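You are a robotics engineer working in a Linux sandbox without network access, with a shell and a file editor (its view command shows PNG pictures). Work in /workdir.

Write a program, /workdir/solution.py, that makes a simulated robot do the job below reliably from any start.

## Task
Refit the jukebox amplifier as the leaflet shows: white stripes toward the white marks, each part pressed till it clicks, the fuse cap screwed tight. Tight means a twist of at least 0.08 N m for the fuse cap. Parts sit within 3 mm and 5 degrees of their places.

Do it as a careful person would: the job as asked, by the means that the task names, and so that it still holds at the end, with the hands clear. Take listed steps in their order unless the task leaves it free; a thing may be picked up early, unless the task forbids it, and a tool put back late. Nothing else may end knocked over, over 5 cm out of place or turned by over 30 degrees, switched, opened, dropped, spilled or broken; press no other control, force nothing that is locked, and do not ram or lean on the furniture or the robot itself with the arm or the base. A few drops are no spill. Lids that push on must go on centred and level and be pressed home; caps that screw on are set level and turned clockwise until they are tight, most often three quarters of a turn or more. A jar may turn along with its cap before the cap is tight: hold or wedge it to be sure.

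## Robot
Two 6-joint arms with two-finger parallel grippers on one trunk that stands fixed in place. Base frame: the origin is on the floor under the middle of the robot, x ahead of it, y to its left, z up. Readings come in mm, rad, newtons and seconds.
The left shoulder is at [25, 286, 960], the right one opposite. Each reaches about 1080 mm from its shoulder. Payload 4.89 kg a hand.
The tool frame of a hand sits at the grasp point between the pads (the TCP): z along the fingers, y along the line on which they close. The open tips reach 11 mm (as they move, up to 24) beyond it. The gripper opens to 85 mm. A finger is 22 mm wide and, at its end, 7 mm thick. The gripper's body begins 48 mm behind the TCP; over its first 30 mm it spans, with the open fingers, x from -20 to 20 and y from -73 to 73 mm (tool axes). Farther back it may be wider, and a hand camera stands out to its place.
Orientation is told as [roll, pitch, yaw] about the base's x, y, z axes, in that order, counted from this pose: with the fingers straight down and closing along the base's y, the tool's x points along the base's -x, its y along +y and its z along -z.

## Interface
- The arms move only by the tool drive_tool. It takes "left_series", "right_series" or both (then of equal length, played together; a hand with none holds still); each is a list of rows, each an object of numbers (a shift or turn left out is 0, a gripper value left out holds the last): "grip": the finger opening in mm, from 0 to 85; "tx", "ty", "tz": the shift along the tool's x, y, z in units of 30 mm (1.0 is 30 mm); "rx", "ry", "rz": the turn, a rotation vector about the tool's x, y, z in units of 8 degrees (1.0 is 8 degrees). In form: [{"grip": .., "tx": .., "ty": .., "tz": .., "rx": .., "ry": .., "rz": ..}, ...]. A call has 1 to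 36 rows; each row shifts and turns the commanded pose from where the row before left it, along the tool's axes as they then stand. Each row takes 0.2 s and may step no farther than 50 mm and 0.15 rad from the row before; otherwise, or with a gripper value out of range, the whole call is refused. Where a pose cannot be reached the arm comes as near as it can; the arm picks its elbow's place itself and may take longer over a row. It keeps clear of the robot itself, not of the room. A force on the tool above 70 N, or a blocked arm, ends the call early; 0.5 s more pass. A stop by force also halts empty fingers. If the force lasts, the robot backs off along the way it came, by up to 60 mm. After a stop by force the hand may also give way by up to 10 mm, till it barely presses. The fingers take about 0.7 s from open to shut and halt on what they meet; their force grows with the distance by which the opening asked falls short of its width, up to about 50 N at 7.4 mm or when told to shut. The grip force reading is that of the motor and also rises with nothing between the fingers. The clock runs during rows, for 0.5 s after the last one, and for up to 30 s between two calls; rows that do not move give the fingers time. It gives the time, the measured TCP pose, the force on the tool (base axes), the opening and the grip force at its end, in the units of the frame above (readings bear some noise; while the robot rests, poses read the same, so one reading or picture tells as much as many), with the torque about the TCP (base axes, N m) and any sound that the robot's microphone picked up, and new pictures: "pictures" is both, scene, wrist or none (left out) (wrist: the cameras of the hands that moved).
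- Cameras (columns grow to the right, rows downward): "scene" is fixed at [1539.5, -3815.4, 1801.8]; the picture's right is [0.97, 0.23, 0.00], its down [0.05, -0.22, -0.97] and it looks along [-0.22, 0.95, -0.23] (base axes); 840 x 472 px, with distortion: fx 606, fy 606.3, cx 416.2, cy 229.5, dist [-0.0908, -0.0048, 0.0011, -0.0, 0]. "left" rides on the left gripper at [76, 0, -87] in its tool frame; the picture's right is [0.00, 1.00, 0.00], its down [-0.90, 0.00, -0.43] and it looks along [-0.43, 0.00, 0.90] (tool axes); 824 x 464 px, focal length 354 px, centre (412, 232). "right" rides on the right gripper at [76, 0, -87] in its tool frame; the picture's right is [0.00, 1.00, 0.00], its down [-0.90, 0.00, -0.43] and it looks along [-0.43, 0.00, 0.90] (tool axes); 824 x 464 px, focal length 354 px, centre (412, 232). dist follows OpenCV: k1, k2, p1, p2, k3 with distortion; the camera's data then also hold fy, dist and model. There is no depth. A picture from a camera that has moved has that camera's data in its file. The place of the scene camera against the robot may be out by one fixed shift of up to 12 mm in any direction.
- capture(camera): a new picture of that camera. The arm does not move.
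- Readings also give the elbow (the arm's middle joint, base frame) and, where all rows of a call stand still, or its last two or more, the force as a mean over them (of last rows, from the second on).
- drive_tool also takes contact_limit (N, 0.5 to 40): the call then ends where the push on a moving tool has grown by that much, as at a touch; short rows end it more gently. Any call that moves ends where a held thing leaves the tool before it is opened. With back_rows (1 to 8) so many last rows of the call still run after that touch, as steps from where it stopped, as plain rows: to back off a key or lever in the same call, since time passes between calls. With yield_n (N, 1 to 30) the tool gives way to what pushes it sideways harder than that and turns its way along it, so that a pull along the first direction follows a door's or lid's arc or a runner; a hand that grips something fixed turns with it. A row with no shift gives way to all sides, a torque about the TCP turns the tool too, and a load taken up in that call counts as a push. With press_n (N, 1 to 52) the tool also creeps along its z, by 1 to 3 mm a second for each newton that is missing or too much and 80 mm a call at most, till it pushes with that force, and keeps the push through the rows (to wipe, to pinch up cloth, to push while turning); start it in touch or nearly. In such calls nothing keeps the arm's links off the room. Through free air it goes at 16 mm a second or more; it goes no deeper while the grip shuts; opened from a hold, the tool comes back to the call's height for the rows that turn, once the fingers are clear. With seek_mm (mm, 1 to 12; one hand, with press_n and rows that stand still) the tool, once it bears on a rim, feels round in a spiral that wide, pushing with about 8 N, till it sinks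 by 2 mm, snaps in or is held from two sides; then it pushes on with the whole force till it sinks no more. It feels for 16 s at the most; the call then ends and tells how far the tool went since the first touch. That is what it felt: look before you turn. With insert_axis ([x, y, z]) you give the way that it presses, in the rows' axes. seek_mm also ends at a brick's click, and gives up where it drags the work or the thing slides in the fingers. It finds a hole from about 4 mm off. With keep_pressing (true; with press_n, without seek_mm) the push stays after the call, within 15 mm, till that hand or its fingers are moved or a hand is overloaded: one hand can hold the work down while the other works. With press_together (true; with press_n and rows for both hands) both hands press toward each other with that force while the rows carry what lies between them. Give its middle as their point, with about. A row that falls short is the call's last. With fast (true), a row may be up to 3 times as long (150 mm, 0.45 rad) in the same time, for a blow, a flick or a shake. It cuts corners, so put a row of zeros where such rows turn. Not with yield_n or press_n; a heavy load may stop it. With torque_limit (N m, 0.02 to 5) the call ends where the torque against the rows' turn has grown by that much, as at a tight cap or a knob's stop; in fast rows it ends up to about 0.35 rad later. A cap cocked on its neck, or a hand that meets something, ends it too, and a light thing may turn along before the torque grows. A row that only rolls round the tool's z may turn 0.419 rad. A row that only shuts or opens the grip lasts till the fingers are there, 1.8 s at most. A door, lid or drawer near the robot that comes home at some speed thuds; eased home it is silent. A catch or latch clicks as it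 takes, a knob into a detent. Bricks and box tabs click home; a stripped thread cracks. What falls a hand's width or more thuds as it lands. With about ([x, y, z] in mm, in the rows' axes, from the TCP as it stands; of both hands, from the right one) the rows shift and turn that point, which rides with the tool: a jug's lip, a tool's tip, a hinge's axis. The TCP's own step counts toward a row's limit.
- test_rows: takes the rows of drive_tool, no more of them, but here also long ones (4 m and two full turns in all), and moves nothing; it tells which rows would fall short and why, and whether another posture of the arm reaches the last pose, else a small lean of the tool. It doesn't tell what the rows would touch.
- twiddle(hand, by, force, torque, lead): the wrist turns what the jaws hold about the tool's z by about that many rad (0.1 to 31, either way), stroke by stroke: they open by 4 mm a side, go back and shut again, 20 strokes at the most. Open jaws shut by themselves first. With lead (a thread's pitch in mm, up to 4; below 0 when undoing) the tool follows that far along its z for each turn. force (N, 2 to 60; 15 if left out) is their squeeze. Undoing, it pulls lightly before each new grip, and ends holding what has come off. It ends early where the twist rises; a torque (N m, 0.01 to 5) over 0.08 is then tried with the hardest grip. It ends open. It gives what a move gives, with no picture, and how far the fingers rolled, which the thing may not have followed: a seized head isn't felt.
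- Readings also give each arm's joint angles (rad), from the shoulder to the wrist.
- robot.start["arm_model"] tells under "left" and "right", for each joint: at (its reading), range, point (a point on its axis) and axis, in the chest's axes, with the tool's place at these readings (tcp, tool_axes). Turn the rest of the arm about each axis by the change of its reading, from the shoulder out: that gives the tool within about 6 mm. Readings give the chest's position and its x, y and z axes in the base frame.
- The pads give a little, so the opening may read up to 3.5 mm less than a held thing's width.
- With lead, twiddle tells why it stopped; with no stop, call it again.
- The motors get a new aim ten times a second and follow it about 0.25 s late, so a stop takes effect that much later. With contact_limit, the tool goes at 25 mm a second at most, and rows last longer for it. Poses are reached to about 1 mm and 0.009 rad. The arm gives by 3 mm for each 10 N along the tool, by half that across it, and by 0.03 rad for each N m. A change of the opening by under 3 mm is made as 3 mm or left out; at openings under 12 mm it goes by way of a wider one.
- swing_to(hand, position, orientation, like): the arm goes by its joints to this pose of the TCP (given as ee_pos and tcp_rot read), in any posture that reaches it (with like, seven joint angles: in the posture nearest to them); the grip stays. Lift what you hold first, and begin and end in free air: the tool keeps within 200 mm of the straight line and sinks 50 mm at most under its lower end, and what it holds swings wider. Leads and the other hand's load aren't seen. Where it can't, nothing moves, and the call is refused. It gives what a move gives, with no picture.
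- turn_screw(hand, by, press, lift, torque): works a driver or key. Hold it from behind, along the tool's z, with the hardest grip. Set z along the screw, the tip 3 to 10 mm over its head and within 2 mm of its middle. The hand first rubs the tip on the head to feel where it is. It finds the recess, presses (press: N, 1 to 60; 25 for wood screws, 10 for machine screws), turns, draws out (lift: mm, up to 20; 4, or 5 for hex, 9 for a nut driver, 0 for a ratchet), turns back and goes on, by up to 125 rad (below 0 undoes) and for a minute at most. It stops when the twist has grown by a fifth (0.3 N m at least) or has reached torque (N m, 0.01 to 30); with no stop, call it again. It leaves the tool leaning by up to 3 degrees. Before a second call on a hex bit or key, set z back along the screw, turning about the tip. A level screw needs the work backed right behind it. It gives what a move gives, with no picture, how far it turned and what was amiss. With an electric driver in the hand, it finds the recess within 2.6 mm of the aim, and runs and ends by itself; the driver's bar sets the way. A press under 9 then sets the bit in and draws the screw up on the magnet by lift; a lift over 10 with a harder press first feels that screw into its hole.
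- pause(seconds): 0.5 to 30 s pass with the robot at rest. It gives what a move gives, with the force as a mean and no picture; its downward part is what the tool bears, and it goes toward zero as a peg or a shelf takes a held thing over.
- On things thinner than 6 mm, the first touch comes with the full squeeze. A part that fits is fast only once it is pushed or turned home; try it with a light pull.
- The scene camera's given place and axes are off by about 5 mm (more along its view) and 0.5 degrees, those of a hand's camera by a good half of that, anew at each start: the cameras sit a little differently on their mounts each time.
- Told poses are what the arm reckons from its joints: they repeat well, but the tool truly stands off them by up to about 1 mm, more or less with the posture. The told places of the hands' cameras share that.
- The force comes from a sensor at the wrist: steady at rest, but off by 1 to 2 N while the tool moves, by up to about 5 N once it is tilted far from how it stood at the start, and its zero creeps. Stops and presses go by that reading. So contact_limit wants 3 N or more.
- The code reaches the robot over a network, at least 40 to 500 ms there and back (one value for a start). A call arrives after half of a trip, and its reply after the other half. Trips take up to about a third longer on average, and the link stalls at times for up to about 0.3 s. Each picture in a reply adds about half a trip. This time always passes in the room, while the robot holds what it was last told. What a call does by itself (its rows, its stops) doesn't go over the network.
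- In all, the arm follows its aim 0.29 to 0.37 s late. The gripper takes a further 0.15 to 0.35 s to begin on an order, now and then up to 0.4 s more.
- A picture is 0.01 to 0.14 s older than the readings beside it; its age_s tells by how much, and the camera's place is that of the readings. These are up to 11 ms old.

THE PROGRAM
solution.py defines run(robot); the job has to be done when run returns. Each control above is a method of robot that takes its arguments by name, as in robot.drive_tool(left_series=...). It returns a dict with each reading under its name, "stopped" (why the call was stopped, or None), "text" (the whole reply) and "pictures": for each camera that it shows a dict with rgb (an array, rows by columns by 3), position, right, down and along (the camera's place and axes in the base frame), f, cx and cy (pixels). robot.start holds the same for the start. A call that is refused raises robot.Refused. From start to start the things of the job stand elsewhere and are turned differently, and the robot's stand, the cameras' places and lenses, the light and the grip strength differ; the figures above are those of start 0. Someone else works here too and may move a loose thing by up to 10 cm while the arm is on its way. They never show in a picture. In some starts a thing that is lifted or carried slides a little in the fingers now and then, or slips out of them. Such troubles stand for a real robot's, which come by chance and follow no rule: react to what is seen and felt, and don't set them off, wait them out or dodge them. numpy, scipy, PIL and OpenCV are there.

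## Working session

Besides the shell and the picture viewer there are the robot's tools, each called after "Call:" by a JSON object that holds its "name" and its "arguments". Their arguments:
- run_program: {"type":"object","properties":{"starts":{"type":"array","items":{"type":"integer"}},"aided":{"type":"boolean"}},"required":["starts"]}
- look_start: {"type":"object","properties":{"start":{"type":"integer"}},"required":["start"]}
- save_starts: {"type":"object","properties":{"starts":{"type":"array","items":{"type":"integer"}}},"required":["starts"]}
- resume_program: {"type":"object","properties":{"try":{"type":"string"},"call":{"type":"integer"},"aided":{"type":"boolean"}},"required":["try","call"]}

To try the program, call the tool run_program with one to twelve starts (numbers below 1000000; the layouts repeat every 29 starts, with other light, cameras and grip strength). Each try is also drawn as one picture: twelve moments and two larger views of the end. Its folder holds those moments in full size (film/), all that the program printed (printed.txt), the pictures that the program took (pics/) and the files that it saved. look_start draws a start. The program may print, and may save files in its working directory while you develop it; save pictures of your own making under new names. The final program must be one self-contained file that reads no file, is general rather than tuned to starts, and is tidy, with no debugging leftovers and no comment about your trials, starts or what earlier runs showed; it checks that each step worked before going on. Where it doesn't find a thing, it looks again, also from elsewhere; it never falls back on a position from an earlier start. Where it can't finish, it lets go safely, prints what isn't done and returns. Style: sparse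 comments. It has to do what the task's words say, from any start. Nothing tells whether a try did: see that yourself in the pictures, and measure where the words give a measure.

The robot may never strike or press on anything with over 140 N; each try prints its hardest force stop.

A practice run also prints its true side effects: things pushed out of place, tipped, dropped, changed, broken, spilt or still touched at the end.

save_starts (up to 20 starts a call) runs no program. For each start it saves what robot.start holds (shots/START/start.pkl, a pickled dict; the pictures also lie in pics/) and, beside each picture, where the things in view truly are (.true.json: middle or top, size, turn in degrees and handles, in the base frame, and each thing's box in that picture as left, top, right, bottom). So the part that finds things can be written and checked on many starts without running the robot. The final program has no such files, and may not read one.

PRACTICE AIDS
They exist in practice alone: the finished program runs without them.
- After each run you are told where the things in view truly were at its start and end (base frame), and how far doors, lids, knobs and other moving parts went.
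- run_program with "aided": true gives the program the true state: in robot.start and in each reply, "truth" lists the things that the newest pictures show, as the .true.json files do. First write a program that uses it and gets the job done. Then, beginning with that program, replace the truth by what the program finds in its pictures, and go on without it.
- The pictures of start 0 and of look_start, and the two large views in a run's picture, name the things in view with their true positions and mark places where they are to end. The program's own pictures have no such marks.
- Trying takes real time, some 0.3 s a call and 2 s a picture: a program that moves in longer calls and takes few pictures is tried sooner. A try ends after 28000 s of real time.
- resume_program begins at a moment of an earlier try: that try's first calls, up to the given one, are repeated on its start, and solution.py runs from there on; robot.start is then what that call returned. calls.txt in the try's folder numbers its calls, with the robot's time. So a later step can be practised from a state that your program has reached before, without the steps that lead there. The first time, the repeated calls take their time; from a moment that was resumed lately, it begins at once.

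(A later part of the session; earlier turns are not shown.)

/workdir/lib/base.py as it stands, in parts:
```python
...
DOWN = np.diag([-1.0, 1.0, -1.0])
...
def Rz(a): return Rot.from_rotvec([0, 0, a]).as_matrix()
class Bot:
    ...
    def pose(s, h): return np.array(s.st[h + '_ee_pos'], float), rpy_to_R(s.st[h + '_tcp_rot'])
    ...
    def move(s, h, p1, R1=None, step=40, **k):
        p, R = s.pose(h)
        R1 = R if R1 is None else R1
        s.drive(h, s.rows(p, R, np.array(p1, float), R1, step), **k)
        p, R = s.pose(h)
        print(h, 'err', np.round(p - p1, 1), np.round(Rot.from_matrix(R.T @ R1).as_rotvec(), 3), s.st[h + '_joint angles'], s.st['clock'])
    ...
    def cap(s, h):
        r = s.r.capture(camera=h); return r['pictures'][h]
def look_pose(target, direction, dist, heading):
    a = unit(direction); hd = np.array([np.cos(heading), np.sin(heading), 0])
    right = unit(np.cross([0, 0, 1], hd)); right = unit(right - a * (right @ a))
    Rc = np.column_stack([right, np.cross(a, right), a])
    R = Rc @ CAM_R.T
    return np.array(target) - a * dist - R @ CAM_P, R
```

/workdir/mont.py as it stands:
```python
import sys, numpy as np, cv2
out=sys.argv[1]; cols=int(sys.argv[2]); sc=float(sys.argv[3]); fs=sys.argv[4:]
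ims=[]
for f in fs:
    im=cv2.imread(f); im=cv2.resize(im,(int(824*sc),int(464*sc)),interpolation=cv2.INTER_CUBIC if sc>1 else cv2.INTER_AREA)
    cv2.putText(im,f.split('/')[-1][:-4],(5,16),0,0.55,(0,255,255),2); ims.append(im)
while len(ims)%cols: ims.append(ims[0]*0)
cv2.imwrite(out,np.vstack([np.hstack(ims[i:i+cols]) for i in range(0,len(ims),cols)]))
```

```bash
cd /workdir; cat lib/base.py > solution.py; cat >> solution.py <<'E'
def run(robot):
    b = Bot(robot)
    print(robot.start['truth'] if 'truth' in robot.start else None)
    c = np.array([752, 80, 730.]); ex = Rz(np.radians(-45)) @ [1, 0, 0]; ey = Rz(np.radians(-45)) @ [0, 1, 0]
    up = np.array([0, 0, 1.])
    p, R = b.pose('right'); b.move('right', p + [-100, -200, 50])
    hd = np.radians(45)
    def shot(h, tgt, hd, el, dist):
        d = np.array([np.cos(hd) * np.cos(el), np.sin(hd) * np.cos(el), -np.sin(el)])
        p, R = look_pose(tgt, d, dist, hd)
        p0, R0 = b.pose(h)
        if p0[2] < 880: b.move(h, [p0[0], p0[1], 880])
        b.move(h, [p[0], p[1], max(p[2], 880)], R)
        b.move(h, p, R); print('shot', tgt, b.st['clock']); b.cap(h)
    for u, v in [(-90, -65), (0, -65), (85, -65), (100, -10), (0, 0), (-70, 0)]:
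        shot('left', c + ex * u + ey * v + up * 55, hd, np.radians(75), 130)
    for u, v in [(-60, -65), (85, -65)]:
        shot('left', c + ex * u + ey * v + up * 55, hd, np.radians(35), 180)
    for t in [(453, 27, 742), (555, 79, 741), (578, -3, 744), (590, -101, 740), (651, -48, 746), (682, -141, 750)]:
        shot('left', np.array(t, float), 0, np.radians(70), 140)
    p, R = b.pose('left'); b.move('left', p + up * 200); b.move('left', [500, 400, 1000], DOWN)
    for t in [(739, -211, 735), (763, -262, 740), (793, -194, 750), (896, -371, 747), (1004, -118, 746)]:
        shot('right', np.array(t, float), 0, np.radians(70), 140)
    shot('right', np.array((875, -190, 748.)), hd, np.radians(88), 200)
E
```

```text
(no output)
```

Call:
{"name": "run_program", "arguments": {"starts": [0], "aided": true}}

```text
start 0: the program ran to its end; ended at 106 s after 81 calls; force stops 2, the hardest at 85 N; side effects: none; picture: runs/005_start0/film.png
truly, at the start (base frame, mm): amplifier chassis middle [752.0, 80.0, 787.0], turned -45.0 degrees; cartridge fuse middle [793.0, -194.0, 750.0], turned -45.0 degrees; small valve middle [834.0, -319.0, 740.0], turned 178.0 degrees; valve shield middle [416.0, 179.0, 744.0], turned -18.0 degrees; small valve middle [763.0, -262.0, 740.0], turned 83.0 degrees; valve shield middle [611.0, 220.0, 744.0], turned 115.0 degrees; small valve middle [930.0, -291.0, 740.0], turned -65.0 degrees; valve shield middle [578.0, -3.0, 744.0], turned -72.0 degrees; capacitor middle [896.0, -371.0, 747.0], turned 72.0 degrees; tall valve middle [682.0, -141.0, 750.0], turned 121.0 degrees; output valve middle [1004.0, -118.0, 746.0], turned -57.0 degrees; output valve middle [651.0, -48.0, 746.0], turned -17.0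 degrees; fuse cap middle [453.0, 27.0, 742.0], turned 22.0 degrees; pilot bulb middle [739.0, -211.0, 735.0], turned -77.0 degrees; lamp cover middle [555.0, 79.0, 741.0], turned -46.0 degrees; volume knob middle [590.0, -101.0, 740.0], turned -2.0 degrees
truly, at the end (base frame, mm): amplifier chassis middle [752.0, 80.0, 787.0], turned -45.0 degrees; cartridge fuse middle [793.0, -194.0, 750.0], turned -45.0 degrees; small valve middle [834.0, -319.0, 740.0], turned 178.0 degrees; valve shield middle [416.0, 179.0, 744.0], turned -18.0 degrees; small valve middle [763.0, -262.0, 740.0], turned 83.0 degrees; small valve middle [930.0, -291.0, 740.0], turned -65.0 degrees; valve shield middle [578.0, -3.0, 744.0], turned -72.0 degrees; capacitor middle [896.0, -371.0, 747.0], turned 72.0 degrees; tall valve middle [682.0, -141.0, 750.0], turned 121.0 degrees; output valve middle [1004.0, -118.0, 746.0], turned -57.0 degrees; output valve middle [651.0, -48.0, 746.0], turned -17.0 degrees; pilot bulb middle [739.0, -211.0, 735.0], turned -77.0 degrees; volume knob middle [590.0, -101.0, 740.0], turned -2.0 degrees; round dog treat middle [962.0, -354.0, 736.0], turned -45.0 degrees; valve block middle [875.0, -190.0, 739.0], turned -45.0 degrees; round dog treat middle [906.0, -409.0, 736.0], turned -41.0 degrees
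r [-0.3 -0.2 -0.2] [ 0.     0.002 -0.   ] [0.466, 0.799, 0.0, 1.101, 1.822, 1.531, 0.466] 65.7
left err [-0.3  0.   1. ] [-0.    -0.002  0.003] [0.546, 1.054, 0.0, 0.618, 1.588, 1.518, 0.546] 67.2
left err [ 0.2  0.2 -0.4] [-0.002 -0.003  0.002] [0.545, 1.122, 0.0, 0.726, 1.765, 1.518, 0.546] 68.8
shot [ 682. -141.  750.] 68.8
left err [-0.4  0.  -0.5] [ 0.001  0.001 -0.009] [0.546, 1.079, 0.0, 0.298, 1.295, 1.518, 0.538] 71.2
left err [-2.9 -1.5  0. ] [-0.005  0.002  0.005] [-0.265, -0.119, 0.0, 2.054, 1.936, 1.566, -0.26] 75.1
right err [-0.5 -0.3 -0.5] [-0.003 -0.    -0.002] [0.103, 0.712, 0.0, 1.255, 1.871, 1.564, 0.105] 78.4
right err [ 0.1 -0.3 -0.3] [-0.001 -0.    -0.002] [0.103, 0.838, 0.0, 1.332, 2.075, 1.562, 0.103] 80.0
shot [ 739. -211.  735.] 80.0
right err [ 0.4 -0.1  0.5] [-0.     0.004 -0.   ] [0.103, 0.712, 0.0, 1.255, 1.874, 1.562, 0.103] 81.9
right err [-0.1  0.4 -0.4] [ 0.005 -0.008 -0.   ] [0.031, 0.744, 0.0, 1.199, 1.838, 1.562, 0.03] 83.3
right err [ 0.5 -0.5 -0.3] [-0.003  0.001  0.009] [0.033, 0.855, 0.0, 1.285, 2.046, 1.571, 0.024] 84.8
shot [ 763. -262.  740.] 84.8
right err [-0.2 -0.3  0. ] [ 0.     0.002 -0.002] [0.033, 0.738, 0.0, 1.211, 1.855, 1.571, 0.024] 86.8
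right err [-0.2  0.4  0. ] [-0.003  0.002 -0.   ] [0.119, 0.853, 0.0, 0.998, 1.758, 1.564, 0.119] 88.1
right err [ 0.5  0.2 -0.1] [ 0.005 -0.004 -0.   ] [0.115, 0.946, 0.0, 1.073, 1.922, 1.553, 0.115] 89.7
shot [ 793. -194.  750.] 89.7
right err [-0.8 -0.3 -0.1] [-0.     0.002  0.   ] [0.115, 0.853, 0.0, 0.998, 1.756, 1.553, 0.115] 91.6
right err [-0.2 -0.5  0.2] [-0.002 -0.002 -0.002] [-0.098, 1.101, 0.0, 0.522, 1.527, 1.581, -0.096] 93.8
right err [0.2 0.2 0.3] [ 0.     0.002 -0.001] [-0.098, 1.159, 0.0, 0.656, 1.723, 1.58, -0.096] 95.3
shot [ 896. -371.  747.] 95.3
right err [-0.6 -0.1  0.2] [ 0.     0.003 -0.001] [-0.098, 1.094, 0.0, 0.541, 1.543, 1.58, -0.096] 97.3
right err [ -83.1 -190.1   -0.8] [ 0.     0.007 -0.002] [-0.024, 1.353, 0.0, 0.019, 1.283, 1.573, -0.023] 99.7
right err [ -81.6 -182.2   91.5] [ 0.002  0.014 -0.002] [-0.016, 1.344, 0.0, 0.051, 1.312, 1.571, -0.014] 101.7
shot [1004. -118.  746.] 101.7
right err [-0.4  0.2 -0.4] [0.    0.001 0.   ] [-0.016, 1.337, 0.0, 0.052, 1.309, 1.571, -0.014] 103.2
right err [  44.9 -127.6   -0.6] [ 0.19   0.312 -0.753] [-0.014, 1.319, 0.0, 0.089, 1.326, 1.571, -0.026] 104.5
right err [  39.  -116.9   37.8] [ 0.17   0.29  -0.693] [0.003, 1.353, 0.0, 0.028, 1.278, 1.59, -0.07] 105.7
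shot [ 875. -190.  748.] 105.7
```

```bash
cd /workdir; cut -c1-200 runs/005_start0/printed.txt | head -60; ls runs/005_start0/pics/*.png | tr '\n' ' '; python3 mont.py view/m.png 2 1.2 $(ls runs/005_start0/pics/*.png | tail -n +4 | head -8);  python3 mont.py view/m2.png 2 1.2 $(ls runs/005_start0/pics/*.png | tail -n +12 | head -6); python3 mont.py view/m3.png 2 1.2 $(ls runs/005_start0/pics/*.png | tail -n +18 | head -6)
```

```text
[{'name': 'amplifier chassis', 'centre': [752.0, 80.0, 787.0], 'size': [300.0, 190.0, 114.0], 'yaw': -45.0, 'tilt': 0, 'foot_top_z': [730.0, 844.0]}, {'name': 'cartridge fuse', 'centre': [793.0, -194.
right err [-0.4  0.5 -0.3] [0.002 0.002 0.   ] [-0.585, -0.283, 0.0, 2.049, 1.766, 1.569, -0.585] 2.1
left err [-0.2  0.6 -0.3] [0.001 0.001 0.001] [0.213, 0.576, 0.0, 1.497, 1.972, 1.419, 0.99] 4.2
left err [-0.3 -0.6  0.3] [ 0.     0.001 -0.001] [0.215, 0.663, 0.0, 1.552, 2.117, 1.419, 0.99] 5.5
shot [642.39844892  97.67766953 785.        ] 5.5
left err [0.3 0.2 0.1] [ 0.    -0.003 -0.   ] [0.213, 0.578, 0.0, 1.494, 1.97, 1.415, 0.99] 7.3
left err [-0.1 -0.1 -0.3] [ 0.004 -0.002 -0.001] [0.278, 0.768, 0.0, 1.164, 1.838, 1.41, 1.052] 8.8
left err [0.4 0.  0.4] [-0.003  0.003 -0.001] [0.278, 0.838, 0.0, 1.229, 1.981, 1.414, 1.054] 10.2
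shot [706.03805922  34.03805922 785.        ] 10.2
left err [-0.2  0.1 -0.6] [-0.     0.002 -0.   ] [0.278, 0.764, 0.0, 1.173, 1.854, 1.414, 1.054] 11.9
left err [ 0.2 -0.4  0.4] [-0.    -0.002  0.007] [0.326, 0.997, 0.0, 0.74, 1.653, 1.405, 1.112] 13.5
left err [ 0.2 -0.2 -0.1] [ 0.    -0.002 -0.001] [0.326, 1.049, 0.0, 0.817, 1.784, 1.405, 1.101] 14.8
shot [766.14213562 -26.06601718 785.        ] 14.8
left err [ 0.   1.2 -0.1] [-0.002 -0.     0.   ] [0.325, 0.993, 0.0, 0.747, 1.658, 1.405, 1.101] 16.6
left err [ 0.  -0.4 -0.4] [ 0.    -0.004 -0.001] [0.278, 1.129, 0.0, 0.482, 1.518, 1.408, 1.054] 18.0
left err [0.2 0.  0.4] [-0.003  0.003 -0.003] [0.278, 1.157, 0.0, 0.6, 1.672, 1.414, 1.054] 19.3
shot [815.63961031   2.21825407 785.        ] 19.3
left err [-0.1 -0.6 -0.4] [-0.     0.002 -0.   ] [0.279, 1.122, 0.0, 0.496, 1.534, 1.414, 1.056] 21.1
left err [-0.  -0.1  0.5] [ 0.    -0.004 -0.001] [0.204, 0.827, 0.0, 1.054, 1.777, 1.415, 0.981] 22.6
left err [-0.2  0.9  0.2] [0.001 0.003 0.007] [0.204, 0.89, 0.0, 1.122, 1.913, 1.421, 0.99] 24.0
shot [752.  80. 785.] 24.0
left err [ 0.5 -0.1 -0.4] [-0.002 -0.     0.   ] [0.204, 0.824, 0.0, 1.061, 1.787, 1.421, 0.99] 25.7
left err [0.5 0.4 0.6] [-0.002  0.003 -0.001] [0.152, 0.67, 0.0, 1.332, 1.897, 1.424, 0.929] 27.1
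stopped stopped in row 2 (left hand): the force on the tool passed its limit at 85 N (the readings are from after the stop); the commanded pose is now the measured one
left err [-0.8 -0.  40.7] [ 0.01  -0.002  0.001] [0.154, 0.705, 0.0, 1.349, 1.936, 1.428, 0.93] 28.4
shot [702.50252532 129.49747468 785.        ] 28.4
left err [-0.8  0.1 -0.7] [-0.001  0.     0.   ] [0.154, 0.674, 0.0, 1.326, 1.883, 1.428, 0.93] 29.9
left err [0.5 0.2 0.7] [-0.002 -0.004  0.004] [0.543, 0.604, 0.0, 1.599, 2.337, 2.066, 1.299] 31.9
left err [-0.   0.4  0.3] [ 0.003  0.002 -0.007] [0.545, 0.648, 0.0, 1.618, 2.398, 2.072, 1.29] 33.0
shot [663.61165235  76.46446609 785.        ] 33.0
left err [-0.3  0.3 -0.7] [0. 0. 0.] [0.545, 0.606, 0.0, 1.6, 2.339, 2.072, 1.288] 34.6
left err [-0.   0.4  0.6] [0.001 0.001 0.001] [0.588, 0.918, 0.0, 1.014, 2.042, 2.075, 1.346] 36.3
left err [-0.  -0.3  0.1] [-0.003  0.002  0.001] [0.588, 0.949, 0.0, 1.037, 2.1, 2.075, 1.346] 37.5
shot [766.14213562 -26.06601718 785.        ] 37.5
left err [0.4 0.3 0.1] [ 0.001 -0.002  0.   ] [0.588, 0.918, 0.0, 1.016, 2.047, 2.075, 1.344] 39.1
left err [-0.1 -0.6  0.4] [-0.003 -0.     0.   ] [0.504, 0.365, 0.0, 1.824, 2.108, 1.522, 0.501] 41.7
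left err [0.4 0.  0. ] [ 0.002 -0.    -0.   ] [0.503, 0.534, 0.0, 1.897, 2.344, 1.525, 0.501] 43.3
shot [453.  27. 742.] 43.3
left err [-0.3  0.3  0.2] [0.    0.002 0.   ] [0.504, 0.367, 0.0, 1.824, 2.107, 1.525, 0.501] 45.3
left err [-0.   0.6 -0.5] [ 0.    -0.005  0.   ] [0.353, 0.469, 0.0, 1.665, 2.04, 1.536, 0.349] 46.8
stopped stopped in row 3 (left hand): the force on the tool passed its limit at 75 N (the readings are from after the stop); the commanded pose is now the measured one
left err [ 0.6  0.1 17.1] [ 0.009 -0.007  0.002] [0.354, 0.593, 0.0, 1.723, 2.217, 1.543, 0.354] 48.5
shot [555.  79. 741.] 48.5
left err [ 0.1  0.4 -0.8] [-0.004  0.     0.   ] [0.353, 0.473, 0.0, 1.66, 2.033, 1.539, 0.353] 50.4
left err [-0.3  0.   0.1] [0.004 0.002 0.002] [0.456, 0.604, 0.0, 1.445, 1.962, 1.531, 0.456] 52.0
left err [ 0.5 -0.3 -0.1] [-0.     0.002  0.002] [0.456, 0.731, 0.0, 1.515, 2.161, 1.529, 0.454] 53.5
shot [578.  -3. 744.] 53.5
left err [-0.2  1.1  0.1] [-0.003 -0.006  0.   ] [0.452, 0.604, 0.0, 1.443, 1.96, 1.525, 0.452] 55.5
left err [-0.5 -0.7  0. ] [ 0.005 -0.    -0.005] [0.567, 0.77, 0.0, 1.155, 1.841, 1.524, 0.559] 57.0
left err [ 0.1 -0.3  0.3] [-0.004 -0.002  0.003] [0.564, 0.88, 0.0, 1.237, 2.039, 1.515, 0.564] 58.6
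shot [ 590. -101.  740.] 58.6
left err [-0.5  0.5 -0.3] [-0.001  0.002 -0.   ] [0.564, 0.766, 0.0, 1.164, 1.852, 1.515, 0.564] 60.6
left err [ 0.4 -0.5  0. ] [ 0.003 -0.003 -0.005] [0.466, 0.806, 0.0, 1.087, 1.803, 1.529, 0.459] 62.1
left err [0.9 0.2 0.2] [-0.     0.005  0.002] [0.466, 0.902, 0.0, 1.176, 1.997, 1.531, 0.466] 63.7
shot [651. -48. 746.] 63.7
left err [-0.3 -0.2 -0.2] [ 0.     0.002 -0.   ] [0.466, 0.799, 0.0, 1.101, 1.822, 1.531, 0.466] 65.7
left err [-0.3  0.   1. ] [-0.    -0.002  0.003] [0.546, 1.054, 0.0, 0.618, 1.588, 1.518, 0.546] 67.2
left err [ 0.2  0.2 -0.4] [-0.002 -0.003  0.002] [0.545, 1.122, 0.0, 0.726, 1.765, 1.518, 0.546] 68.8
shot [ 682. -141.  750.] 68.8
left err [-0.4  0.  -0.5] [ 0.001  0.001 -0.009] [0.546, 1.079, 0.0, 0.298, 1.295, 1.518, 0.538] 71.2
runs/005_start0/pics/000_left.png runs/005_start0/pics/000_right.png runs/005_start0/pics/000_scene.png runs/005_start0/pics/005_left.png runs/005_start0/pics/009_left.png runs/005_start0/pics/014_left.png runs/005_start0/pics/019_left.png runs/005_start0/pics/024_left.png runs/005_start0/pics/028_left.png runs/005_start0/pics/033_left.png runs/005_start0/pics/038_left.png runs/005_start0/pics/043_left.png runs/005_start0/pics/048_left.png runs/005_start0/pics/053_left.png runs/005_start0/pics/058_left.png runs/005_start0/pics/063_left.png runs/005_start0/pics/068_left.png runs/005_start0/pics/074_right.png runs/005_start0/pics/079_right.png runs/005_start0/pics/084_right.png runs/005_start0/pics/089_right.png runs/005_start0/pics/094_right.png runs/005_start0/pics/099_right.png 
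```

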